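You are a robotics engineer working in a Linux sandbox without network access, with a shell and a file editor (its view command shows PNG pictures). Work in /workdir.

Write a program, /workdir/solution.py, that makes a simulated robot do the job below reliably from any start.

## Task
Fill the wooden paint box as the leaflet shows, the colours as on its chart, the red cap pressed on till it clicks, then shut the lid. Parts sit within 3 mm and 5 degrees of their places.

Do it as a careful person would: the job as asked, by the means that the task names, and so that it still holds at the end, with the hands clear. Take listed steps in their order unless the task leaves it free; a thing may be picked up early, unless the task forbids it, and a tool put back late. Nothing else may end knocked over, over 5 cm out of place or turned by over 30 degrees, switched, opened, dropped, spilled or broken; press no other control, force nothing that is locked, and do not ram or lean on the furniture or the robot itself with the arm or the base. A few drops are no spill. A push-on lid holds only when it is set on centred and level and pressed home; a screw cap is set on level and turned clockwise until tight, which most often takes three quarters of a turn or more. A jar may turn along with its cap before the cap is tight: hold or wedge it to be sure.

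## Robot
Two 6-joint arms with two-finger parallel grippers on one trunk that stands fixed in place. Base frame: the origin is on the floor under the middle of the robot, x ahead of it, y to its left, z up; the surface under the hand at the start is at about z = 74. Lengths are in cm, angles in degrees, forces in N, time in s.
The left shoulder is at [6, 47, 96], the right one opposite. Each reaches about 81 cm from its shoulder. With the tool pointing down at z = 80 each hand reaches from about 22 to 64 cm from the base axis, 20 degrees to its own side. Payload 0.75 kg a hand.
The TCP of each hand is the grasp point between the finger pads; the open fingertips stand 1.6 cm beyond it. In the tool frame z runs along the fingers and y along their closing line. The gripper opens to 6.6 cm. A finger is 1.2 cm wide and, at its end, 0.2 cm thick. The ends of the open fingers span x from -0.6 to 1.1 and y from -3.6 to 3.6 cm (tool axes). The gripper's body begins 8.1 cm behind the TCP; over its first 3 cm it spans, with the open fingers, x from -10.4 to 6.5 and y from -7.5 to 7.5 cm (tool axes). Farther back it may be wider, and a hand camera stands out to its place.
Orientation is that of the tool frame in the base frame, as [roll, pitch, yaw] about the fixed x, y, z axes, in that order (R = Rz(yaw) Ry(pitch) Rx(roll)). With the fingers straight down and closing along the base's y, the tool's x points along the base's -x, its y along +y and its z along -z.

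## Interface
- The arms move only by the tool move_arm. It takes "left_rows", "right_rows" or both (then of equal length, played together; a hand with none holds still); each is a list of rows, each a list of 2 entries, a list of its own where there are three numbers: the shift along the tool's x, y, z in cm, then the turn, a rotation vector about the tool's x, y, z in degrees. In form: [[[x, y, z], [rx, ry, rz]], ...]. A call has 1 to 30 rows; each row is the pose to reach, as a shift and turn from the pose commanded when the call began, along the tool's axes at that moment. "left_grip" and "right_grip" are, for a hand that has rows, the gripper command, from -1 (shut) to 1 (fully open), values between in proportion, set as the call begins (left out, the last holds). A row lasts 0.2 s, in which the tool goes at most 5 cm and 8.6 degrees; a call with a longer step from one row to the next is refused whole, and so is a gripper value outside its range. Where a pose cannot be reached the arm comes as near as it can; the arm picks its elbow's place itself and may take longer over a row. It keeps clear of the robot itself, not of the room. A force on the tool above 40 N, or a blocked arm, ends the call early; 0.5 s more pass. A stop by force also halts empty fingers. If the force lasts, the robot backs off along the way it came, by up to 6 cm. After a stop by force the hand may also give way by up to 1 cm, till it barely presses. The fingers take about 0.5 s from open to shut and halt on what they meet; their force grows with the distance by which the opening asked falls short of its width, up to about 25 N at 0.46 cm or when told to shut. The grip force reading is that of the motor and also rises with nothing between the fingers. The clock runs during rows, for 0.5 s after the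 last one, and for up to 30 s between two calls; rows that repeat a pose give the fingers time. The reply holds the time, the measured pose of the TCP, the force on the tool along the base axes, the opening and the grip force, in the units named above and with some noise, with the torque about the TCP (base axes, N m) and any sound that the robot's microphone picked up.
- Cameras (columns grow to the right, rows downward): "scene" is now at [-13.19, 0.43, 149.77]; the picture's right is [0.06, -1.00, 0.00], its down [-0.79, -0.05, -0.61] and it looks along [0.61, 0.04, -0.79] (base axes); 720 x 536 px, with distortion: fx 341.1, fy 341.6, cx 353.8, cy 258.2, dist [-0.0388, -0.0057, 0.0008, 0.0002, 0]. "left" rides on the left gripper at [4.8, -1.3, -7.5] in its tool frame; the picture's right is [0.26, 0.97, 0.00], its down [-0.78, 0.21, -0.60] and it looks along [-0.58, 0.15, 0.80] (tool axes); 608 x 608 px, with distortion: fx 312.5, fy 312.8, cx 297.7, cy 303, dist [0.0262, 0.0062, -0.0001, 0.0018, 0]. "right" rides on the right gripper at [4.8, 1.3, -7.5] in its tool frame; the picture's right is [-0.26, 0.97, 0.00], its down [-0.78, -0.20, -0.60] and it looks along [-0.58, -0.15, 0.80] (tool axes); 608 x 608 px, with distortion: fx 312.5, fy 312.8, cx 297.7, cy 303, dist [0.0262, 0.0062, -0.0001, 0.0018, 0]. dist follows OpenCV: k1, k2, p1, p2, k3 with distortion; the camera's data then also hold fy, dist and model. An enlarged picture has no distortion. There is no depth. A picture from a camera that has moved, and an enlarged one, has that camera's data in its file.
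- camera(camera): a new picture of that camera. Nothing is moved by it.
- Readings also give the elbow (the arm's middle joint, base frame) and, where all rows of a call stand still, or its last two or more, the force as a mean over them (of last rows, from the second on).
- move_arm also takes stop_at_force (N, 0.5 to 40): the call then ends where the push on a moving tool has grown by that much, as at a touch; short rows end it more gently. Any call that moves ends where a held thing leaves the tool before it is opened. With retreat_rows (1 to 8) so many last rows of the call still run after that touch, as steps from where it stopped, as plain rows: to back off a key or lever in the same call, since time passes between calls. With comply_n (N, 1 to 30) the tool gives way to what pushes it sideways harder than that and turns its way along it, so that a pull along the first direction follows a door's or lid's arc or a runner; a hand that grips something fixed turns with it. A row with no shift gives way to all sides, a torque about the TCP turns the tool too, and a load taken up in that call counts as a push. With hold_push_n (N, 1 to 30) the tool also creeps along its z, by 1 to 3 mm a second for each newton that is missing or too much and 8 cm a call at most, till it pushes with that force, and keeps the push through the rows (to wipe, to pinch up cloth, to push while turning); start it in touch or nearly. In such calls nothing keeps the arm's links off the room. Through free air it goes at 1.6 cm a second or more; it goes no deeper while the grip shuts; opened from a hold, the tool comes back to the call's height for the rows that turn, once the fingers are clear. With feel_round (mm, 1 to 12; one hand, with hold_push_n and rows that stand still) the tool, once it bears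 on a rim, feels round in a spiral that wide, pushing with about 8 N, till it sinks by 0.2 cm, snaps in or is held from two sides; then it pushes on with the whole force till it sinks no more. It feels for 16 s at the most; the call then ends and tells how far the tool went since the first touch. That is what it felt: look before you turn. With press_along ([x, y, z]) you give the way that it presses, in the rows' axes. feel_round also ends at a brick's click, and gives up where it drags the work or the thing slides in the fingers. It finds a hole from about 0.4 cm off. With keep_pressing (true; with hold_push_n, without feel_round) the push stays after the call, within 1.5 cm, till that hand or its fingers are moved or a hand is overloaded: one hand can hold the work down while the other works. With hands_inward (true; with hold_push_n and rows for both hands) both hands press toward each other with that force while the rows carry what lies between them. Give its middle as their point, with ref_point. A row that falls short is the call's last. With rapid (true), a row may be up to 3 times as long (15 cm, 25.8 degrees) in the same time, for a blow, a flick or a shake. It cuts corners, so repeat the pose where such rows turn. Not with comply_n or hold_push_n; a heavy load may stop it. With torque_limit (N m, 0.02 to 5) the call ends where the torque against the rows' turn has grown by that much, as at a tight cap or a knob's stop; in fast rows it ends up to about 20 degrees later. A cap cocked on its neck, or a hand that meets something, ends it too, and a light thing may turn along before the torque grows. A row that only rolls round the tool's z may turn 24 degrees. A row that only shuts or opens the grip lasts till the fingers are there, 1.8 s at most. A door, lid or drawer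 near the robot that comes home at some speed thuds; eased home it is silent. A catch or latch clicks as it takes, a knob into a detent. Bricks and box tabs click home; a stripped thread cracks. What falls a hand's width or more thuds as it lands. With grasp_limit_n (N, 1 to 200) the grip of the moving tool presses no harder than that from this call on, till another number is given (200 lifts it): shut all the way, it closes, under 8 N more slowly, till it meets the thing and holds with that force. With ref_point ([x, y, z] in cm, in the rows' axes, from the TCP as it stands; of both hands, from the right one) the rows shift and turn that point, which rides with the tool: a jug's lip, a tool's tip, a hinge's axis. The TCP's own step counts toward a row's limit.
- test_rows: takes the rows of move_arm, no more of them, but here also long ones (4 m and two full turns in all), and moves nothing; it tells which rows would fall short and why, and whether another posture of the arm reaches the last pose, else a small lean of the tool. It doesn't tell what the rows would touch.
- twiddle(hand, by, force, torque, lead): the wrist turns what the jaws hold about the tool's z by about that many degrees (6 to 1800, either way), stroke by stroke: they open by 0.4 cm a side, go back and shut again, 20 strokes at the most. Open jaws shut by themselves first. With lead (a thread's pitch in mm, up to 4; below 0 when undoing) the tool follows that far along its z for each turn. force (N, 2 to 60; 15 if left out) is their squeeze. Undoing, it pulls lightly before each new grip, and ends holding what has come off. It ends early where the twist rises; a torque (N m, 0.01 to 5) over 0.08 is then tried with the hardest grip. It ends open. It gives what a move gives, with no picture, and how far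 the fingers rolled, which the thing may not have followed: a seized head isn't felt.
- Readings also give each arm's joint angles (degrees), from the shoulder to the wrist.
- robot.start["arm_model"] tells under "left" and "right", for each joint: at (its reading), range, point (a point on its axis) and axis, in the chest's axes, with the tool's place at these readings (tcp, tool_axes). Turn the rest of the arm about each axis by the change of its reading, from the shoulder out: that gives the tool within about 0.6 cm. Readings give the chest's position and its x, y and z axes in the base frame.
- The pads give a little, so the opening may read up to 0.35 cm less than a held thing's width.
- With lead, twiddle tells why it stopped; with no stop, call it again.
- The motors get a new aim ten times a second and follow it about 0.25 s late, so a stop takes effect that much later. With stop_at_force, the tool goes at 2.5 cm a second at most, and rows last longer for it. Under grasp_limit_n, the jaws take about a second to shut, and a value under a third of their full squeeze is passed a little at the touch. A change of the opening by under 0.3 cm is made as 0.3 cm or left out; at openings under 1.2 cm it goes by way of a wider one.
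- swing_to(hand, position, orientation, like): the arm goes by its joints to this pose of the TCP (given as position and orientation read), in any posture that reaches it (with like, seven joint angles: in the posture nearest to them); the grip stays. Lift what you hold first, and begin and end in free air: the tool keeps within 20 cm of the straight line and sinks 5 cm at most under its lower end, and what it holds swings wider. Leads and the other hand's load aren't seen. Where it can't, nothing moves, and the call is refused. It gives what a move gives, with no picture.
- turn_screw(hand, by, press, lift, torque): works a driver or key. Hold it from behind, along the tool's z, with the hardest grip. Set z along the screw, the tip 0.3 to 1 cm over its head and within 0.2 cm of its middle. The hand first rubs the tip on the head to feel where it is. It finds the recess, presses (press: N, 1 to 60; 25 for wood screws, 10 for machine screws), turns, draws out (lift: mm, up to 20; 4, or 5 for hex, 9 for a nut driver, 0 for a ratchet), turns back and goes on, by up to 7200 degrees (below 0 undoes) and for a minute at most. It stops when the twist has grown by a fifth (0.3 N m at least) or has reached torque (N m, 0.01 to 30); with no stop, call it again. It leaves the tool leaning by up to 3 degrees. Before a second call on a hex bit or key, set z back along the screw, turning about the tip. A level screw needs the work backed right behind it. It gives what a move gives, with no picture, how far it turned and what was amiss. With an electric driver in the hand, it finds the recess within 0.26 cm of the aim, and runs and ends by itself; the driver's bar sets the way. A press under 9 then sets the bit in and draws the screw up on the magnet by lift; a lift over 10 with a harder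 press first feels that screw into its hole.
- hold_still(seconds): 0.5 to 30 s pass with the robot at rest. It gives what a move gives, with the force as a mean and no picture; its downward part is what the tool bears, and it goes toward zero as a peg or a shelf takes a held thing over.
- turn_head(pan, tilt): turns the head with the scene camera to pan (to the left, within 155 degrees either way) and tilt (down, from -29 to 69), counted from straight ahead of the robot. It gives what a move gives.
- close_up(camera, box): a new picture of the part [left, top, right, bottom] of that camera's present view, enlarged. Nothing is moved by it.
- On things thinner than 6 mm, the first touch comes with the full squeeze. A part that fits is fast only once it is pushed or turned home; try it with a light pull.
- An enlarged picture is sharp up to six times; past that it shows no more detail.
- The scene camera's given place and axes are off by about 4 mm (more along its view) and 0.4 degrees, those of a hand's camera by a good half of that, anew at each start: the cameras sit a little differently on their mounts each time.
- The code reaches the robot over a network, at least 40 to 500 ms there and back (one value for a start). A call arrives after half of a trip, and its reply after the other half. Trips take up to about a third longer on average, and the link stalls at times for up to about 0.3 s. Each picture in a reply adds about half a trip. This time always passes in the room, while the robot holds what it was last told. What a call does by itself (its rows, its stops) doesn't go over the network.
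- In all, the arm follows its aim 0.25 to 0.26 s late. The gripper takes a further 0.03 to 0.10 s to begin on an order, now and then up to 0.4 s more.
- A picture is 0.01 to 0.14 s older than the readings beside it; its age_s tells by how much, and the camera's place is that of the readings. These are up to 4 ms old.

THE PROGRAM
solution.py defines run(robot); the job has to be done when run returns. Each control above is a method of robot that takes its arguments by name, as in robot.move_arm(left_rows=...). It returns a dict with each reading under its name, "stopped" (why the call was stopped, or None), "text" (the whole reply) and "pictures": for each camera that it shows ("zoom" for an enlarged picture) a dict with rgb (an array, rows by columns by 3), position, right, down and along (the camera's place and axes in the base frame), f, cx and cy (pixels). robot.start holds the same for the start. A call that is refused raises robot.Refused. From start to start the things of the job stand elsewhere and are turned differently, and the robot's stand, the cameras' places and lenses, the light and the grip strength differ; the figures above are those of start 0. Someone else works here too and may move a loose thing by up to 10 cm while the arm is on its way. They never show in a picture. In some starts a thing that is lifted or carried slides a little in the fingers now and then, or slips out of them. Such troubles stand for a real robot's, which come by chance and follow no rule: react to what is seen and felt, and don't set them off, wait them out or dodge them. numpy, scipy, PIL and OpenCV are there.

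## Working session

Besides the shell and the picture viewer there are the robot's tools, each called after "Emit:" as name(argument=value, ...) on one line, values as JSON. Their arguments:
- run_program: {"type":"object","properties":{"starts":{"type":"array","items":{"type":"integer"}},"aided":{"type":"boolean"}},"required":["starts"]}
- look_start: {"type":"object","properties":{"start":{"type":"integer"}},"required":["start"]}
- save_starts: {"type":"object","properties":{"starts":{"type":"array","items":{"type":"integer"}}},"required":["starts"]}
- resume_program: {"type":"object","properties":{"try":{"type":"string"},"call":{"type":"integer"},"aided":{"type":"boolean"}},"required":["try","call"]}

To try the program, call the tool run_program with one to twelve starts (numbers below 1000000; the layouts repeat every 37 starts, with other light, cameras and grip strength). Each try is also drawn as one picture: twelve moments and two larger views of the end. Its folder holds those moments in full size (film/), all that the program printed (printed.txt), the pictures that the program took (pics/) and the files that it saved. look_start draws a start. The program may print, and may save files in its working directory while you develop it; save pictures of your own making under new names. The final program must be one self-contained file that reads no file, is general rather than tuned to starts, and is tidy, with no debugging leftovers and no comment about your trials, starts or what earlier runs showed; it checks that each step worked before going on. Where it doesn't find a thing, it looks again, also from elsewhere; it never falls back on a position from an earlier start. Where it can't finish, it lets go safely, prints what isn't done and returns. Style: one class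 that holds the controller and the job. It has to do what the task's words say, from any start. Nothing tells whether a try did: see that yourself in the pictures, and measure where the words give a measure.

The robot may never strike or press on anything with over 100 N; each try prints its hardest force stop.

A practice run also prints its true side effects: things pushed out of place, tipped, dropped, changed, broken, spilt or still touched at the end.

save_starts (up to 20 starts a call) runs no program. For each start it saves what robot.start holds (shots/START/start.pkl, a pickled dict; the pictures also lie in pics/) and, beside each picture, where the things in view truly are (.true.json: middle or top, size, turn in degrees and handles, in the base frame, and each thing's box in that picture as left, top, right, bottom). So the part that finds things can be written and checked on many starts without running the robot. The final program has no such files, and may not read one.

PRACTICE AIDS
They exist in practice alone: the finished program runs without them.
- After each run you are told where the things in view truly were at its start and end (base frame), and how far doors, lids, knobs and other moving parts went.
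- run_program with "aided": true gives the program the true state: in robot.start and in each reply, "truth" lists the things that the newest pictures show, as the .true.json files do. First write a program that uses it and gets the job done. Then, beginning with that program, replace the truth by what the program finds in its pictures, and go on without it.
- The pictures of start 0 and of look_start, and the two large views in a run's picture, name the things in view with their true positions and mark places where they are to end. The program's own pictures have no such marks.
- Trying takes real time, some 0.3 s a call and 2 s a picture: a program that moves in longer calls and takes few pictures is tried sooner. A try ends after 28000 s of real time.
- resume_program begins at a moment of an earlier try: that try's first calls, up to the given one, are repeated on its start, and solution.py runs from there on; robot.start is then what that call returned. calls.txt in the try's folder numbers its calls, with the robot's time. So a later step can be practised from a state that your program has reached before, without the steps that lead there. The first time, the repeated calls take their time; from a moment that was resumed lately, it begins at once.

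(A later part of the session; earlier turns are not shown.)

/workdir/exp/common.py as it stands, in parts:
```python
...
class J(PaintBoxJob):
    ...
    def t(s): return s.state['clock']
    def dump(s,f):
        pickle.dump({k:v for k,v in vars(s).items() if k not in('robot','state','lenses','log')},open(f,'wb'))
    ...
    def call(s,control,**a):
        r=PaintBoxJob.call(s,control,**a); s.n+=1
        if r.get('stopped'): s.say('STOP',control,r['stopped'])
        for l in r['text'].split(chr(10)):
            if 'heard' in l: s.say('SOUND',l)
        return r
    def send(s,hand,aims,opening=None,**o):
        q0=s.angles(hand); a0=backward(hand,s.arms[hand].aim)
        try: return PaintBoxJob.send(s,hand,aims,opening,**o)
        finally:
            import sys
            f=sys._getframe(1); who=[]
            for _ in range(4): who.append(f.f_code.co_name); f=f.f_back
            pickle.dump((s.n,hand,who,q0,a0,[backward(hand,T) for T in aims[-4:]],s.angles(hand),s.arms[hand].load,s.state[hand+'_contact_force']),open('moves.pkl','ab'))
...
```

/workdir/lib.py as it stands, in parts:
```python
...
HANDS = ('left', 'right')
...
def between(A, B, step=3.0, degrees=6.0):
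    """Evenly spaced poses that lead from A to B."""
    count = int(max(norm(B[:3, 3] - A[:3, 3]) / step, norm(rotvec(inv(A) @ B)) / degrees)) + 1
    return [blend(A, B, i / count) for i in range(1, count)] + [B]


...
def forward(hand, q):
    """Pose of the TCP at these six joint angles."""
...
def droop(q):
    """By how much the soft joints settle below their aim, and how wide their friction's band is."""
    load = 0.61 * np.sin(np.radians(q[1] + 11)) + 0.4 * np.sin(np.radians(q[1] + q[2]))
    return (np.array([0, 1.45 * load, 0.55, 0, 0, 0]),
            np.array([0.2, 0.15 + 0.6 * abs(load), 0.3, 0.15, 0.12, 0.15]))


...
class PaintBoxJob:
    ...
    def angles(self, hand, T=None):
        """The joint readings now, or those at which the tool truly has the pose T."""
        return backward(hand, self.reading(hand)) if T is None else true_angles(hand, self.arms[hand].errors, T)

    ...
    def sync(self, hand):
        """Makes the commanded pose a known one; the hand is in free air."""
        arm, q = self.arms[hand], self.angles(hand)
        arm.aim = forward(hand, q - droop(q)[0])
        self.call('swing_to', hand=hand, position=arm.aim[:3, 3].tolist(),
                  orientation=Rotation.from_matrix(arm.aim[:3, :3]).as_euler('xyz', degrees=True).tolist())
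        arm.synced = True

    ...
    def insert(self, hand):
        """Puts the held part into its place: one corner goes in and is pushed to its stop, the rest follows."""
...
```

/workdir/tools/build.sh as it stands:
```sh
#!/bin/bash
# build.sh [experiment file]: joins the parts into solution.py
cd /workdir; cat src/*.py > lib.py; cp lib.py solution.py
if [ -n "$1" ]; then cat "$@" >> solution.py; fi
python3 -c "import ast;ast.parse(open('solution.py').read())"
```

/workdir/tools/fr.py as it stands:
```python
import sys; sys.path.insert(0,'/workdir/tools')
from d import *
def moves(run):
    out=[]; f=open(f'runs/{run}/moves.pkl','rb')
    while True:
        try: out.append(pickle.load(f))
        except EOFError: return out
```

```bash
cd /workdir; cat tools/d.py | head -30; cat > tools/fr2.py <<'E'
import sys; sys.path.insert(0,'/workdir/tools')
from fr import *
np.set_printoptions(precision=2,suppress=True,linewidth=220,sign=' ')
run=sys.argv[1]; lo,hi=int(sys.argv[2]),int(sys.argv[3])
for n,hand,who,q0,a0,aims,q,load,F in moves(run):
    if lo<=n<=hi:
        sag,band=droop(q)
        print(n,who[1][:6].ljust(6),who[2][:6].ljust(6),'da',aims[-1]-a0,'dq',q-q0,'off',aims[-1]-q+sag,'b1 %.2f'%band[1])
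E
python3 tools/fr2.py 027_start60 370 402
```

```text
import sys; sys.path[:0]=['/workdir','/workdir/tools']
from u import load, save, json, pickle, Image
from lib import *
import time, glob, os
def V(f): return view_of(load(f))
def draw(view,res,im=None,sc=1):
    if im is None: im=cv2.resize(view.image,None,fx=sc,fy=sc,interpolation=cv2.INTER_CUBIC).clip(0,255).astype(np.uint8)
    if hasattr(res,'edges'):
        uv=pixels(view,carry(res.pose,res.edges[:,:3]))
        for p,h in zip(uv,res.hit): cv2.circle(im,tuple(int(a) for a in np.rint(((p+.5)*sc-.5)*8)),8,(0,255,0) if h else (255,0,0),-1,cv2.LINE_AA,3)
    return im
def sheet(ims,n,f='view/a.png',sc=1):
    if sc!=1: ims=[cv2.resize(a,None,fx=sc,fy=sc,interpolation=cv2.INTER_AREA) for a in ims]
    H=max(a.shape[0] for a in ims);W=max(a.shape[1] for a in ims); n=min(n,len(ims))
    o=np.zeros((-(-len(ims)//n)*H,n*W,3),np.uint8)
    for i,a in enumerate(ims): o[i//n*H:i//n*H+a.shape[0],i%n*W:i%n*W+a.shape[1]]=np.clip(a,0,255)
    save(f,o)
def show(T): return f"{T[:3,3]} rot {rotvec(T)}"
def HV(run,n,hand,st,opening=6.6):
    v=V(glob.glob(f'runs/{run}/pics/{n:03d}_*.png')[0][:-4]); arm=st['arms'][hand]
    v.angles=backward(hand,v.pose@inv(arm.camera)); v.tool=true_pose(hand,arm.errors,v.angles); v.pose=v.tool@arm.mount@arm.camera
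    v.hidden=mask_of(v,finger_shapes(v.tool,opening)); return v
import lib; lib.show=show
372 move   settle da [ 0.11  1.68 -1.14 -0.45 -0.38 -0.53] dq [ 0.02  1.4  -0.84 -0.45 -0.43 -0.11] off [ 0.3   0.83 -0.59  0.22 -0.01 -0.36] b1 0.68
373 move   settle da [ 0.03  0.07 -0.15  0.44  0.26 -0.11] dq [ 0.02  0.27 -0.5   0.23  0.39 -0.13] off [ 0.31  0.63 -0.24  0.42 -0.14 -0.34] b1 0.68
374 move   insert da [-0.1   0.52  0.75  0.14 -1.01 -0.28] dq [ 0.02  0.66 -0.09  0.3  -0.74 -0.42] off [ 0.19  0.5   0.6   0.25 -0.41 -0.2 ] b1 0.68
375 move   settle da [ 0.1  -1.37  0.08 -0.13  0.    0.18] dq [-0.01  0.02  0.03  0.07 -0.26 -0.06] off [ 0.3  -0.89  0.65  0.05 -0.15  0.04] b1 0.68
376 move   settle da [ 0.05 -0.11  0.2  -0.13  0.19  0.12] dq [ 0.06 -0.01  0.16 -0.31 -0.09  0.18] off [ 0.28 -0.98  0.68  0.24  0.12 -0.01] b1 0.68
377 move   settle da [-0.1  -0.1   0.11  0.36  0.14 -0.21] dq [-0.01 -0.13  0.42  0.28 -0.01  0.03] off [ 0.19 -0.96  0.37  0.32  0.27 -0.25] b1 0.68
378 go     insert da [-0.87 -1.02  2.07 -0.89 -0.72 -0.86] dq [-0.25 -1.23  1.97 -0.41 -0.43 -1.18] off [-0.43 -0.76  0.47 -0.15 -0.03  0.07] b1 0.68
379 go     insert da [  3.84   9.68 -16.16 -10.49  14.32  10.76] dq [  3.08   7.55 -16.05 -10.95  14.83  11.16] off [ 0.33  1.45  0.36  0.31 -0.53 -0.33] b1 0.71
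380 move   insert da [-0.34 -3.45 -1.11 -0.39  2.38  0.64] dq [ 0.05 -1.01 -0.29 -0.2   2.01  0.2 ] off [-0.06 -1.   -0.46  0.12 -0.16  0.11] b1 0.71
383 move   settle da [ -3.06  -5.78  15.37  11.7  -16.11 -10.44] dq [ -2.8   -5.67  14.18  11.1  -15.83  -9.75] off [-0.3  -1.05  0.8   0.69 -0.51 -0.58] b1 0.68
384 move   settle da [ 0.01 -0.19  0.25  0.27 -0.2  -0.22] dq [-0.02 -0.28  0.68  0.61 -0.61 -0.67] off [-0.27 -0.96  0.37  0.34 -0.1  -0.13] b1 0.68
385 move   settle da [-0.02  0.23 -0.69 -0.26  0.35  0.42] dq [ 0.01  0.01 -0.06 -0.07  0.26  0.07] off [-0.31 -0.74 -0.26  0.15 -0.01  0.21] b1 0.68
386 move   insert da [ 0.07  1.62  0.36  0.28 -0.92 -0.34] dq [-0.02  0.24  0.06  0.2  -0.68 -0.04] off [-0.22  0.65  0.03  0.23 -0.26 -0.09] b1 0.68
387 move   settle da [-0.1   0.   -0.13 -0.1   0.12 -0.07] dq [-0.01  0.08 -0.03  0.04  0.05 -0.04] off [-0.32  0.56 -0.07  0.09 -0.19 -0.11] b1 0.68
388 move   settle da [-0.03  0.08  0.12 -0.08 -0.11  0.06] dq [-0.01  0.19 -0.15 -0.19  0.11  0.08] off [-0.33  0.46  0.2   0.19 -0.41 -0.14] b1 0.68
389 go     insert da [-0.82 -2.35  2.51 -0.55 -0.71 -0.93] dq [-0.1  -0.73  1.57  0.11 -1.09 -0.53] off [-1.05 -1.17  1.14 -0.46 -0.03 -0.54] b1 0.68
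390 go     insert da [  3.85   9.52 -15.95 -10.65  14.18  10.95] dq [  2.63   7.05 -15.42 -11.48  15.33  10.49] off [ 0.17  1.38  0.6   0.37 -1.17 -0.08] b1 0.71
391 move   insert da [-0.18 -3.38 -1.35 -0.45  3.02  0.4 ] dq [ 0.01 -0.65 -0.78 -0.16  2.01  0.17] off [-0.02 -1.35  0.03  0.08 -0.16  0.15] b1 0.71
394 move   settle da [ -2.81  -5.29  14.39  11.5  -15.24 -10.42] dq [ -2.43  -5.45  13.7   11.1  -15.18  -9.81] off [-0.37 -1.36  1.03  0.49 -0.44 -0.48] b1 0.68
395 move   settle da [-0.09 -0.3   0.3   0.17 -0.16 -0.16] dq [-0.08 -0.16  0.12  0.21 -0.02 -0.09] off [-0.37 -1.5   1.21  0.45 -0.58 -0.55] b1 0.68
396 move   settle da [ 0.04 -0.26  0.3   0.04 -0.15 -0.12] dq [ 0.01 -0.32  0.26  0.28 -0.11 -0.41] off [-0.34 -1.44  1.25  0.2  -0.63 -0.26] b1 0.68
397 move   insert da [ 0.07  1.61  0.22 -0.05 -0.76 -0.04] dq [-0.08  0.01  0.8  -0.11 -0.97 -0.01] off [-0.19  0.16  0.67  0.26 -0.42 -0.3 ] b1 0.68
398 move   settle da [ 0.    0.24 -0.53  0.1   0.21 -0.1 ] dq [-0.01 -0.01  0.03  0.01 -0.02 -0.02] off [-0.18  0.4   0.11  0.36 -0.19 -0.38] b1 0.68
399 move   settle da [-0.    0.19 -0.18  0.04  0.08 -0.02] dq [-0.01  0.03 -0.04  0.03  0.11 -0.02] off [-0.17  0.56 -0.03  0.37 -0.22 -0.38] b1 0.68
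400 move   settle da [ 0.    0.17 -0.16  0.01 -0.09 -0.02] dq [ 0.  0.  0.  0.  0.  0.] off [-0.17  0.73 -0.19  0.38 -0.31 -0.39] b1 0.68
401 go     insert da [-0.89 -2.17  2.6  -0.73 -0.67 -0.84] dq [-0.24 -0.76  1.63 -0.44 -0.81 -1.01] off [-0.82 -0.69  0.78  0.09 -0.17 -0.23] b1 0.68
402 go     insert da [  3.85   9.62 -16.1  -10.58  14.23  10.87] dq [  2.95   7.39 -15.77 -11.03  15.09  10.75] off [ 0.09  1.63  0.45  0.55 -1.02 -0.11] b1 0.71
```

```bash
cd /workdir; cat > exp/e18.py <<'E'
def run(robot):
    j=J(robot); hand='left'; arm=j.arms[hand]; j.sync(hand); out=[]
    rng=np.random.default_rng(1)
    for base in ([10,40,67,23,59,-76],[10,50,45,-10,59,10]):
        base=np.array(base,float)
        j.send(hand,between(arm.aim,forward(hand,base),3,6))
        j.call('hold_still',seconds=2)
        a=base.copy()
        steps=[[0,1,0,0,-1,0]]*3+[[0,-.5,0,0,.5,0]]*6+[[0,-1,2,0,-1,0]]*3+[[0,.5,-1,0,.5,0]]*6+[[0,-5,14,10,-15,-10],[0,5,-14,-10,15,10]]+[rng.normal(0,.7,6) for _ in range(12)]
        for d in steps:
            a=a+d; j.send(hand,[forward(hand,a)]); qs=[j.angles(hand)]; ts=[j.t()]
            for k in range(3): j.call('hold_still',seconds=.5); qs.append(j.angles(hand)); ts.append(j.t())
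            out.append((a.copy(),np.array(d),np.array(qs),ts))
    pickle.dump(out,open('hyst.pkl','wb'))
E
tools/build.sh exp/common.py exp/e18.py
```

```text
(no output)
```

Emit:
run_program(starts=[60])

```text
start 60: the program ran to its end; ended at 321 s after 261 calls; force stops 0; side effects: none; picture: runs/028_start60/film.png
truly, at the start (base frame, cm): wooden paint box middle [49.1, -6.3, 74.8], turned -73.0 degrees; yellow paint pan middle [32.2, 16.2, 75.2], turned -92.0 degrees; orange paint pan middle [45.8, 22.1, 75.2], turned 159.0 degrees; red paint pan middle [46.0, 16.2, 75.2], turned -88.0 degrees; pink paint pan middle [32.2, 22.0, 75.2], turned -93.0 degrees; purple paint pan middle [46.0, 27.8, 75.2], turned -95.0 degrees; blue paint pan middle [44.6, 34.5, 74.8], turned -70.0 degrees; teal paint pan middle [30.7, 34.1, 74.8], turned -3.0 degrees; green paint pan middle [39.1, 16.2, 75.2], turned -90.0 degrees; beige paint pan middle [52.9, 16.2, 75.2], turned -86.0 degrees; brown paint pan middle [52.8, 28.8, 75.2], turned -12.0 degrees; grey paint pan middle [38.8, 26.5, 75.2], turned 134.0 degrees; black paint pan middle [26.2, 29.1, 74.8], turned -7.0 degrees; mixing dish middle [43.5, -40.5, 75.6], turned 101.0 degrees; lifting pad middle [25.7, -31.0, 75.3], turned -171.0 degrees; water pot middle [35.1, -44.9, 75.5], turned -146.0 degrees
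truly, at the end (base frame, cm): wooden paint box middle [49.1, -6.3, 74.8], turned -73.0 degrees; yellow paint pan middle [32.2, 16.2, 75.2], turned -92.0 degrees; orange paint pan middle [45.8, 22.1, 75.2], turned 159.0 degrees; red paint pan middle [46.0, 16.2, 75.2], turned -88.0 degrees; pink paint pan middle [32.2, 22.0, 75.2], turned -93.0 degrees; purple paint pan middle [46.0, 27.8, 75.2], turned -95.0 degrees; blue paint pan middle [44.6, 34.5, 74.8], turned -70.0 degrees; teal paint pan middle [30.7, 34.1, 74.8], turned -3.0 degrees; green paint pan middle [39.1, 16.2, 75.2], turned -90.0 degrees; beige paint pan middle [52.9, 16.2, 75.2], turned -86.0 degrees; brown paint pan middle [52.8, 28.8, 75.2], turned -12.0 degrees; grey paint pan middle [38.8, 26.5, 75.2], turned 134.0 degrees; black paint pan middle [26.2, 29.1, 74.8], turned -7.0 degrees; mixing dish middle [43.5, -40.5, 75.6], turned 101.0 degrees; lifting pad middle [25.7, -31.0, 75.3], turned -171.0 degrees; water pot middle [35.1, -44.9, 75.5], turned -146.0 degrees
```

```bash
cd /workdir; cat > /tmp/h.py <<'E'
import sys; sys.path.insert(0,'/workdir/tools')
from d import *
np.set_printoptions(precision=2,suppress=True,linewidth=220,sign=' ')
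for a,d,qs,ts in pickle.load(open('runs/028_start60/hyst.pkl','rb')):
    sag,band=droop(a)
    print(d,'off0',a-qs[0]+sag,'creep',qs[1]-qs[0],'more',(qs[3]-qs[1])[:3],'%.2f'%band[1])
E
python3 /tmp/h.py
```

```text
[ 0  1  0  0 -1  0] off0 [ 0.08  1.14 -0.94 -0.11 -0.05  0.33] creep [ 0.01  0.01 -0.04 -0.04 -0.08  0.03] more [ 0.03  0.07 -0.14] 0.67
[ 0  1  0  0 -1  0] off0 [ 0.06  1.37 -0.92  0.03  0.28  0.31] creep [-0.    0.08 -0.11 -0.1   0.09 -0.04] more [-0.01  0.04 -0.  ] 0.67
[ 0  1  0  0 -1  0] off0 [ 0.04  0.98 -0.71 -0.11 -0.14  0.23] creep [-0.    0.05 -0.07 -0.01  0.02  0.01] more [-0.    0.03 -0.07] 0.67
[ 0.  -0.5  0.   0.   0.5  0. ] off0 [ 0.06  0.36 -0.51 -0.13  0.19  0.23] creep [-0.01  0.03 -0.1   0.01  0.17  0.  ] more [ 0.01 -0.04 -0.03] 0.67
[ 0.  -0.5  0.   0.   0.5  0. ] off0 [ 0.06 -0.16 -0.34 -0.03  0.33  0.14] creep [-0.   -0.01 -0.07  0.01  0.17  0.02] more [ 0.01 -0.08  0.07] 0.67
[ 0.  -0.5  0.   0.   0.5  0. ] off0 [ 0.09 -0.61 -0.38 -0.03  0.39  0.16] creep [ 0.   -0.04  0.02 -0.01  0.02  0.01] more [-0.01 -0.11  0.01] 0.67
[ 0.  -0.5  0.   0.   0.5  0. ] off0 [ 0.08 -0.92 -0.32  0.17  0.26 -0.11] creep [-0.01  0.01 -0.13  0.02  0.24 -0.07] more [ 0.02 -0.08 -0.  ] 0.67
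[ 0.  -0.5  0.   0.   0.5  0. ] off0 [ 0.08 -0.84 -0.22  0.32  0.19 -0.05] creep [ 0.02 -0.06  0.06 -0.03 -0.11  0.04] more [ 0.   -0.04 -0.1 ] 0.67
[ 0.  -0.5  0.   0.   0.5  0. ] off0 [ 0.03 -0.96 -0.18  0.44  0.37 -0.2 ] creep [-0.04 -0.09  0.03  0.34  0.06 -0.08] more [ 0.02 -0.07  0.  ] 0.66
[ 0 -1  2  0 -1  0] off0 [ 0.05 -1.07  0.6   0.09 -0.1  -0.1 ] creep [-0.   -0.09  0.15  0.02 -0.05 -0.03] more [ 0.01 -0.02  0.03] 0.66
[ 0 -1  2  0 -1  0] off0 [ 0.06 -0.89  0.2  -0.02  0.27  0.37] creep [-0.   -0.11  0.11 -0.06  0.22  0.03] more [ 0.01 -0.04 -0.04] 0.65
[ 0 -1  2  0 -1  0] off0 [ 0.02 -1.14  0.78  0.16 -0.32  0.11] creep [ 0.   -0.05  0.07  0.   -0.02 -0.01] more [ 0.   -0.06  0.05] 0.65
[ 0.   0.5 -1.   0.   0.5  0. ] off0 [-0.   -0.57 -0.24  0.15  0.04  0.07] creep [-0.    0.01 -0.1  -0.02  0.08  0.04] more [-0.04 -0.07  0.04] 0.65
[ 0.   0.5 -1.   0.   0.5  0. ] off0 [ 0.03 -0.04 -0.07  0.31 -0.17 -0.3 ] creep [ 0.   -0.   -0.05 -0.02 -0.01 -0.06] more [ 0.03  0.06 -0.19] 0.65
[ 0.   0.5 -1.   0.   0.5  0. ] off0 [ 0.    0.41 -0.38  0.38 -0.03 -0.3 ] creep [-0.01  0.06 -0.39 -0.09  0.25  0.05] more [-0.01 -0.03  0.05] 0.66
[ 0.   0.5 -1.   0.   0.5  0. ] off0 [-0.02  0.63 -0.37  0.48  0.02 -0.33] creep [-0.03  0.03 -0.08  0.11  0.02 -0.06] more [ 0.03 -0.03  0.02] 0.66
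[ 0.   0.5 -1.   0.   0.5  0. ] off0 [-0.05  0.63 -0.12  0.5  -0.21 -0.44] creep [ 0.01  0.02 -0.04 -0.01  0.02  0.02] more [-0.03  0.06 -0.05] 0.66
[ 0.   0.5 -1.   0.   0.5  0. ] off0 [-0.02  0.69 -0.52  0.4   0.12 -0.33] creep [-0.    0.01 -0.05 -0.01  0.03  0.01] more [ 0.02  0.06 -0.14] 0.66
[  0  -5  14  10 -15 -10] off0 [-0.01 -0.93  0.77  0.42 -0.59 -0.1 ] creep [ 0.   -0.07  0.2   0.32 -0.17 -0.16] more [-0.01 -0.05  0.03] 0.63
[  0   5 -14 -10  15  10] off0 [-0.04  0.62 -0.43 -0.21  0.19  0.28] creep [-0.01  0.08 -0.37 -0.37  0.5   0.34] more [ 0.01  0.06 -0.13] 0.66
[ 0.24  0.58  0.23 -0.91  0.63  0.31] off0 [ 0.21  0.8   0.3   0.06  0.14 -0.13] creep [ 0.    0.14  0.08  0.03  0.18 -0.  ] more [-0.    0.07 -0.07] 0.67
[-0.38  0.41  0.26  0.21  0.02  0.38] off0 [-0.19  0.98 -0.06  0.02  0.26  0.36] creep [ 0.   -0.05  0.2   0.01 -0.17  0.04] more [-0.03  0.03  0.09] 0.67
[-0.52 -0.11 -0.34  0.42  0.03 -0.2 ] off0 [-0.3   0.71 -0.4   0.35 -0.2   0.09] creep [-0.01 -0.06  0.09 -0.02 -0.13 -0.01] more [-0.03  0.07 -0.15] 0.67
[-0.55 -0.18  0.01 -0.19  0.91  0.7 ] off0 [-0.42  0.49 -0.31  0.2   0.24  0.05] creep [-0.05  0.06 -0.11  0.03  0.16 -0.04] more [-0.02  0.04 -0.07] 0.67
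[-1.9  -1.32 -0.12 -0.3   0.15  0.15] off0 [-0.07 -0.59 -0.31  0.05 -0.13  0.14] creep [-0.05 -0.12 -0.06  0.04  0.   -0.09] more [-0.01 -0.05  0.04] 0.66
[ 1.48 -0.78 -0.26  1.43  0.45  0.46] off0 [ 0.18 -0.69 -0.6   0.34  0.05  0.13] creep [ 0.03 -0.08  0.08  0.09 -0.09 -0.1 ] more [ 0.03 -0.02 -0.15] 0.66
[-0.36 -1.15  0.12  0.08 -0.86 -0.48] off0 [-0.25 -0.48 -0.53  0.23 -0.11 -0.39] creep [-0.08 -0.18  0.01  0.11 -0.23 -0.32] more [-0.01 -0.05  0.01] 0.66
[-0.05 -0.66 -0.07  0.07  0.02 -0.35] off0 [-0.25 -0.23 -0.78  0.3   0.47 -0.26] creep [-0.03 -0.13 -0.01  0.05 -0.05 -0.08] more [-0.02 -0.04  0.03] 0.65
[ 0.42  0.62  0.22 -0.57  0.51 -0.35] off0 [ 0.2   0.55 -0.49 -0.06 -0.08 -0.36] creep [ 0.    0.02 -0.06  0.01  0.07 -0.08] more [-0.01 -0.04  0.04] 0.66
[ 0.62 -0.75  0.64 -0.01 -0.87 -0.22] off0 [ 0.34 -0.24  0.09  0.12  0.12  0.01] creep [ 0.06 -0.01  0.01 -0.12  0.    0.1 ] more [ 0.03 -0.05  0.11] 0.65
[ 0.04  0.19 -0.69 -0.78  0.14 -0.33] off0 [ 0.28 -0.02 -0.66 -0.29  0.28  0.29] creep [-0.01 -0.04  0.03 -0.   -0.05 -0.09] more [ 0.01  0.01 -0.07] 0.65
[ 0.16  0.53 -1.15  0.18  0.86 -0.21] off0 [ 0.45  0.59 -1.68 -0.11  0.88  0.2 ] creep [ 0.03 -0.04  0.   -0.04 -0.07  0.07] more [-0.01  0.06 -0.15] 0.66
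[ 0  1  0  0 -1  0] off0 [ 0.31  1.43 -0.66 -0.1   0.26 -0.03] creep [ 0.02 -0.03  0.17 -0.05 -0.23  0.07] more [ 0.04  0.13 -0.08] 0.71
[ 0  1  0  0 -1  0] off0 [ 0.23  1.21 -0.65  0.01  0.07 -0.11] creep [-0.    0.13 -0.01  0.01 -0.02  0.  ] more [ 0.02  0.01  0.03] 0.71
[ 0  1  0  0 -1  0] off0 [ 0.17  0.61 -0.24  0.17 -0.45 -0.18] creep [ 0.   -0.02  0.01  0.03 -0.1  -0.09] more [ 0.02  0.16 -0.35] 0.72
[ 0.  -0.5  0.   0.   0.5  0. ] off0 [ 0.16 -0.08  0.17  0.1  -0.16 -0.03] creep [ 0.01  0.03 -0.08  0.    0.05 -0.  ] more [ 0.02 -0.07  0.1 ] 0.72
[ 0.  -0.5  0.   0.   0.5  0. ] off0 [ 0.12 -0.45 -0.07  0.14  0.23 -0.17] creep [ 0.   -0.04  0.05 -0.   -0.02  0.01] more [ 0.01 -0.01 -0.04] 0.71
[ 0.  -0.5  0.   0.   0.5  0. ] off0 [ 0.13 -0.9  -0.05 -0.05  0.37 -0.01] creep [-0.01 -0.13  0.16  0.   -0.03 -0.01] more [ 0.   -0.09  0.09] 0.71
[ 0.  -0.5  0.   0.   0.5  0. ] off0 [ 0.12 -0.72 -0.41 -0.04  0.54 -0.07] creep [ 0.01  0.06 -0.18  0.03  0.22 -0.04] more [-0.02 -0.13  0.19] 0.71
[ 0.  -0.5  0.   0.   0.5  0. ] off0 [ 0.12 -1.   -0.25 -0.12  0.26 -0.02] creep [ 0.   -0.05  0.02  0.    0.03 -0.  ] more [-0.01 -0.11  0.08] 0.71
[ 0.  -0.5  0.   0.   0.5  0. ] off0 [ 0.11 -1.05 -0.18 -0.12  0.23 -0.03] creep [ 0.   -0.05  0.02  0.    0.03 -0.  ] more [-0.01 -0.12  0.06] 0.71
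[ 0 -1  2  0 -1  0] off0 [ 0.14 -1.09  0.32 -0.2  -0.02  0.02] creep [-0.02 -0.16  0.25  0.04 -0.11 -0.12] more [ 0.01 -0.01 -0.04] 0.71
[ 0 -1  2  0 -1  0] off0 [ 0.13 -0.7  -0.25 -0.04  0.15 -0.06] creep [ 0.01 -0.09  0.17 -0.01 -0.08  0.02] more [ 0.01 -0.02 -0.05] 0.70
[ 0 -1  2  0 -1  0] off0 [ 0.09 -0.91  0.22  0.11 -0.15 -0.38] creep [-0.02 -0.04  0.1   0.23 -0.01 -0.33] more [-0.   -0.13  0.19] 0.70
[ 0.   0.5 -1.   0.   0.5  0. ] off0 [ 0.12 -0.28 -0.85 -0.24  0.07  0.16] creep [ 0.02  0.01 -0.09 -0.14 -0.    0.1 ] more [ 0.01 -0.06 -0.01] 0.70
[ 0.   0.5 -1.   0.   0.5  0. ] off0 [ 0.04  0.27 -1.4  -0.04  0.54 -0.01] creep [-0.05  0.14 -0.32  0.04  0.17 -0.1 ] more [-0.02 -0.14  0.1 ] 0.70
[ 0.   0.5 -1.   0.   0.5  0. ] off0 [ 0.09  0.61 -1.21 -0.16  0.44  0.11] creep [ 0.01  0.05 -0.15  0.01  0.1  -0.01] more [-0.01 -0.08  0.1 ] 0.70
[ 0.   0.5 -1.   0.   0.5  0. ] off0 [ 0.11  1.09 -1.42 -0.24  0.58  0.15] creep [ 0.01  0.03 -0.09  0.    0.06 -0.  ] more [-0.01  0.08 -0.19] 0.71
[ 0.   0.5 -1.   0.   0.5  0. ] off0 [ 0.08  1.34 -1.58 -0.22  0.58  0.09] creep [ 0.01  0.03 -0.08  0.    0.05 -0.  ] more [-0.01  0.27 -0.54] 0.71
[ 0.   0.5 -1.   0.   0.5  0. ] off0 [ 0.08  1.   -1.03 -0.1   0.15  0.16] creep [-0.    0.06 -0.13  0.01  0.07 -0.02] more [ 0.01 -0.03  0.05] 0.71
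[  0  -5  14  10 -15 -10] off0 [ 0.07 -1.47  1.1   0.8  -0.59 -0.86] creep [-0.   -0.03  0.07  0.14 -0.24 -0.1 ] more [-0.   -0.09  0.11] 0.69
[  0   5 -14 -10  15  10] off0 [ 0.07  1.24 -1.51 -0.3   0.94  0.34] creep [-0.    0.23 -0.49 -0.36  0.63  0.3 ] more [-0.01  0.09 -0.19] 0.71
[-0.57  0.53  0.18  0.63 -0.24 -1.04] off0 [-0.48  0.41  0.13  0.2  -0.41 -0.67] creep [-0.06  0.    0.01  0.03 -0.03 -0.07] more [-0.01  0.07 -0.12] 0.71
[-0.08 -0.31  0.54  0.14 -1.14 -0.84] off0 [-0.4   0.06  0.71  0.21 -0.5  -0.31] creep [-0.01  0.    0.03  0.   -0.04 -0.  ] more [-0.03 -0.    0.07] 0.71
[ 0.62  0.48 -0.45 -0.    0.31  0.33] off0 [ 0.27  0.63 -0.01  0.22  0.19 -0.18] creep [ 0.01  0.12 -0.18  0.02  0.16 -0.02] more [ 0.02 -0.03  0.16] 0.71
[ 0.61  0.18 -0.07 -0.18  0.74 -1.58] off0 [ 0.38  0.84 -0.31 -0.    0.47 -0.5 ] creep [ 0.04  0.03 -0.01  0.04  0.07 -0.09] more [ 0.02  0.1  -0.11] 0.71
[-0.1   0.02 -1.    0.23 -0.46  0.6 ] off0 [ 0.22  0.66 -0.83  0.22 -0.06  0.16] creep [ 0.01 -0.01 -0.02 -0.02 -0.07  0.02] more [ 0.01  0.15 -0.4 ] 0.71
[-0.09  0.47  0.85  0.27 -0.61 -1.06] off0 [ 0.12  0.82  0.24 -0.05  0.06  0.02] creep [-0.    0.01  0.23 -0.05  0.06 -0.07] more [-0.01  0.19 -0.27] 0.71
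[ 1.23 -0.08 -0.48  0.1  -0.13  0.6 ] off0 [ 0.44  0.62 -0.36 -0.05  0.02  0.19] creep [ 0.07  0.09 -0.13 -0.03  0.05  0.07] more [ 0.02 -0.01  0.07] 0.71
[ 0.02  0.01 -0.5   0.33 -0.72  0.47] off0 [ 0.37  0.5  -0.46 -0.06  0.01  0.33] creep [ 0.02  0.01 -0.01 -0.02 -0.1   0.04] more [ 0.03  0.02 -0.03] 0.71
[ 1.07 -1.07 -1.73  0.43  1.78 -0.7 ] off0 [ 0.37 -0.86 -0.08 -0.05 -0.39  0.05] creep [ 0.04 -0.1   0.1   0.15 -0.1   0.05] more [ 0.   -0.06 -0.01] 0.71
[-0.88  0.41 -0.59 -0.35 -0.24  0.37] off0 [-0.16 -0.19 -0.9  -0.24  0.34  0.2 ] creep [-0.01  0.08 -0.19 -0.15  0.13  0.14] more [-0.03 -0.11  0.14] 0.71
[-0.28  0.19 -0.12 -0.59 -0.22 -0.67] off0 [-0.36 -0.02 -0.84  0.18  0.2  -0.5 ] creep [-0.02  0.05 -0.14  0.02  0.09 -0.05] more [-0.05 -0.19  0.3 ] 0.71
[ 0.   -0.79 -0.77  1.02 -0.04 -0.04] off0 [-0.26 -0.67 -1.1   0.19 -0.01 -0.23] creep [-0.   -0.08 -0.08  0.23  0.03 -0.13] more [-0.03 -0.12  0.1 ] 0.71
```

```bash
cd /workdir; cat > /tmp/h2.py <<'E'
import sys; sys.path.insert(0,'/workdir/tools')
from fr import *
np.set_printoptions(precision=2,suppress=True,linewidth=220,sign=' ')
for run in ('027_start49','027_start60'):
  for H in HANDS:
    R=[]
    for n,hand,who,q0,a0,aims,q,load,F in moves(run):
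        if hand==H and who[2]=='settle':
            sag,band=droop(q); R.append((q-q0,aims[-1]-q+sag,band))
    dq,off,band=np.array(R).transpose(1,0,2)
    print(run,H,len(R))
    for j in range(6):
        s=''
        for lo,hi in ((.08,.3),(.3,1),(1,30)):
            for sg in (1,-1):
                m=(dq[:,j]*sg>lo)&(dq[:,j]*sg<=hi)
                s+=f' | {sg*lo:+.2f}: n{m.sum():3d} {np.mean(off[m,j]) if m.any() else 0:+.2f}±{np.std(off[m,j]) if m.any() else 0:.2f}'
        print(j,'band %.2f'%band[:,j].mean(),s)
E
python3 /tmp/h2.py
```

```text
027_start49 left 108
0 band 0.20  | +0.08: n  7 +0.28±0.14 | -0.08: n  2 -0.23±0.02 | +0.30: n  0 +0.00±0.00 | -0.30: n  6 -0.24±0.13 | +1.00: n  0 +0.00±0.00 | -1.00: n  2 -0.20±0.08
1 band 0.69  | +0.08: n 20 +0.57±0.41 | -0.08: n  9 -0.33±0.60 | +0.30: n 17 +0.68±0.17 | -0.30: n  0 +0.00±0.00 | +1.00: n 15 +0.82±0.18 | -1.00: n  2 -1.07±0.01
2 band 0.30  | +0.08: n 21 +0.13±0.55 | -0.08: n 14 -0.09±0.34 | +0.30: n 14 +0.26±0.43 | -0.30: n 16 -0.10±0.38 | +1.00: n  3 +0.69±0.30 | -1.00: n  9 -0.26±0.46
3 band 0.15  | +0.08: n 17 +0.03±0.27 | -0.08: n 19 -0.05±0.32 | +0.30: n 12 +0.02±0.25 | -0.30: n 11 -0.27±0.35 | +1.00: n  5 +0.16±0.52 | -1.00: n  2 -0.07±0.04
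4 band 0.12  | +0.08: n 13 -0.23±0.43 | -0.08: n 19 -0.27±0.40 | +0.30: n 18 -0.27±0.22 | -0.30: n 29 -0.21±0.22 | +1.00: n  5 -0.15±0.33 | -1.00: n 11 -0.41±0.28
5 band 0.15  | +0.08: n 21 +0.21±0.44 | -0.08: n 19 -0.24±0.35 | +0.30: n 15 +0.20±0.31 | -0.30: n  6 -0.13±0.34 | +1.00: n  1 +0.12±0.00 | -1.00: n  5 -0.59±0.18
027_start49 right 42
0 band 0.20  | +0.08: n  2 +0.38±0.15 | -0.08: n  3 -0.34±0.04 | +0.30: n  1 +0.38±0.00 | -0.30: n  2 -0.30±0.20 | +1.00: n  0 +0.00±0.00 | -1.00: n  0 +0.00±0.00
1 band 0.65  | +0.08: n  6 +0.74±0.12 | -0.08: n  1 -0.68±0.00 | +0.30: n  5 +0.69±0.07 | -0.30: n  0 +0.00±0.00 | +1.00: n  5 +0.82±0.11 | -1.00: n  0 +0.00±0.00
2 band 0.30  | +0.08: n  9 +0.43±0.30 | -0.08: n  7 -0.26±0.48 | +0.30: n  6 +0.29±0.36 | -0.30: n  6 -0.55±0.36 | +1.00: n  2 +0.55±0.11 | -1.00: n  0 +0.00±0.00
3 band 0.15  | +0.08: n  9 +0.01±0.20 | -0.08: n  8 -0.11±0.20 | +0.30: n  4 -0.05±0.16 | -0.30: n  4 -0.23±0.19 | +1.00: n  1 -0.02±0.00 | -1.00: n  2 -0.07±0.16
4 band 0.12  | +0.08: n  5 -0.14±0.35 | -0.08: n  7 -0.05±0.26 | +0.30: n  5 +0.05±0.22 | -0.30: n 10 -0.05±0.21 | +1.00: n  0 +0.00±0.00 | -1.00: n  6 -0.37±0.19
5 band 0.15  | +0.08: n  5 +0.07±0.22 | -0.08: n  7 -0.14±0.15 | +0.30: n  2 +0.41±0.09 | -0.30: n  5 -0.14±0.19 | +1.00: n  1 +0.05±0.00 | -1.00: n  1 -0.10±0.00
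027_start60 left 118
0 band 0.20  | +0.08: n  7 +0.34±0.12 | -0.08: n 14 -0.40±0.07 | +0.30: n  1 +0.26±0.00 | -0.30: n  2 -0.26±0.08 | +1.00: n  0 +0.00±0.00 | -1.00: n  3 -0.35±0.03
1 band 0.66  | +0.08: n 29 +0.51±0.47 | -0.08: n  6 -1.02±0.26 | +0.30: n 15 +0.71±0.17 | -0.30: n  2 -1.19±0.25 | +1.00: n 12 +0.71±0.22 | -1.00: n  3 -1.18±0.13
2 band 0.30  | +0.08: n 19 +0.55±0.44 | -0.08: n 15 -0.12±0.42 | +0.30: n 16 +0.46±0.37 | -0.30: n 12 -0.29±0.30 | +1.00: n  7 +0.65±0.36 | -1.00: n  3 -0.29±0.27
3 band 0.15  | +0.08: n 28 +0.21±0.23 | -0.08: n 15 +0.08±0.19 | +0.30: n 15 +0.16±0.19 | -0.30: n 11 -0.03±0.22 | +1.00: n  9 +0.47±0.34 | -1.00: n  2 -0.34±0.10
4 band 0.12  | +0.08: n 18 -0.09±0.31 | -0.08: n 15 -0.20±0.27 | +0.30: n 17 -0.14±0.27 | -0.30: n 25 -0.14±0.28 | +1.00: n  1 +0.15±0.00 | -1.00: n 15 -0.24±0.17
5 band 0.15  | +0.08: n 17 -0.01±0.25 | -0.08: n 28 -0.18±0.35 | +0.30: n  7 +0.06±0.08 | -0.30: n 14 -0.23±0.22 | +1.00: n  2 +0.36±0.20 | -1.00: n  7 -0.45±0.26
027_start60 right 28
0 band 0.20  | +0.08: n  2 +0.17±0.12 | -0.08: n  4 -0.23±0.11 | +0.30: n  0 +0.00±0.00 | -0.30: n  1 -0.24±0.00 | +1.00: n  0 +0.00±0.00 | -1.00: n  0 +0.00±0.00
1 band 0.59  | +0.08: n  4 +0.58±0.42 | -0.08: n  1 -1.03±0.00 | +0.30: n  4 +0.55±0.25 | -0.30: n  0 +0.00±0.00 | +1.00: n  4 +0.72±0.26 | -1.00: n  0 +0.00±0.00
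2 band 0.30  | +0.08: n  6 +0.24±0.44 | -0.08: n  3 -0.27±0.20 | +0.30: n  4 +0.52±0.17 | -0.30: n  3 -0.75±0.55 | +1.00: n  0 +0.00±0.00 | -1.00: n  0 +0.00±0.00
3 band 0.15  | +0.08: n  4 +0.00±0.17 | -0.08: n  4 +0.10±0.30 | +0.30: n  4 -0.09±0.18 | -0.30: n  4 -0.09±0.22 | +1.00: n  0 +0.00±0.00 | -1.00: n  0 +0.00±0.00
4 band 0.12  | +0.08: n  5 -0.01±0.17 | -0.08: n  3 +0.03±0.25 | +0.30: n  3 -0.08±0.42 | -0.30: n  8 +0.10±0.32 | +1.00: n  0 +0.00±0.00 | -1.00: n  6 -0.15±0.18
5 band 0.15  | +0.08: n  6 -0.05±0.23 | -0.08: n  6 -0.10±0.20 | +0.30: n  3 +0.28±0.16 | -0.30: n  6 -0.07±0.22 | +1.00: n  0 +0.00±0.00 | -1.00: n  0 +0.00±0.00
```

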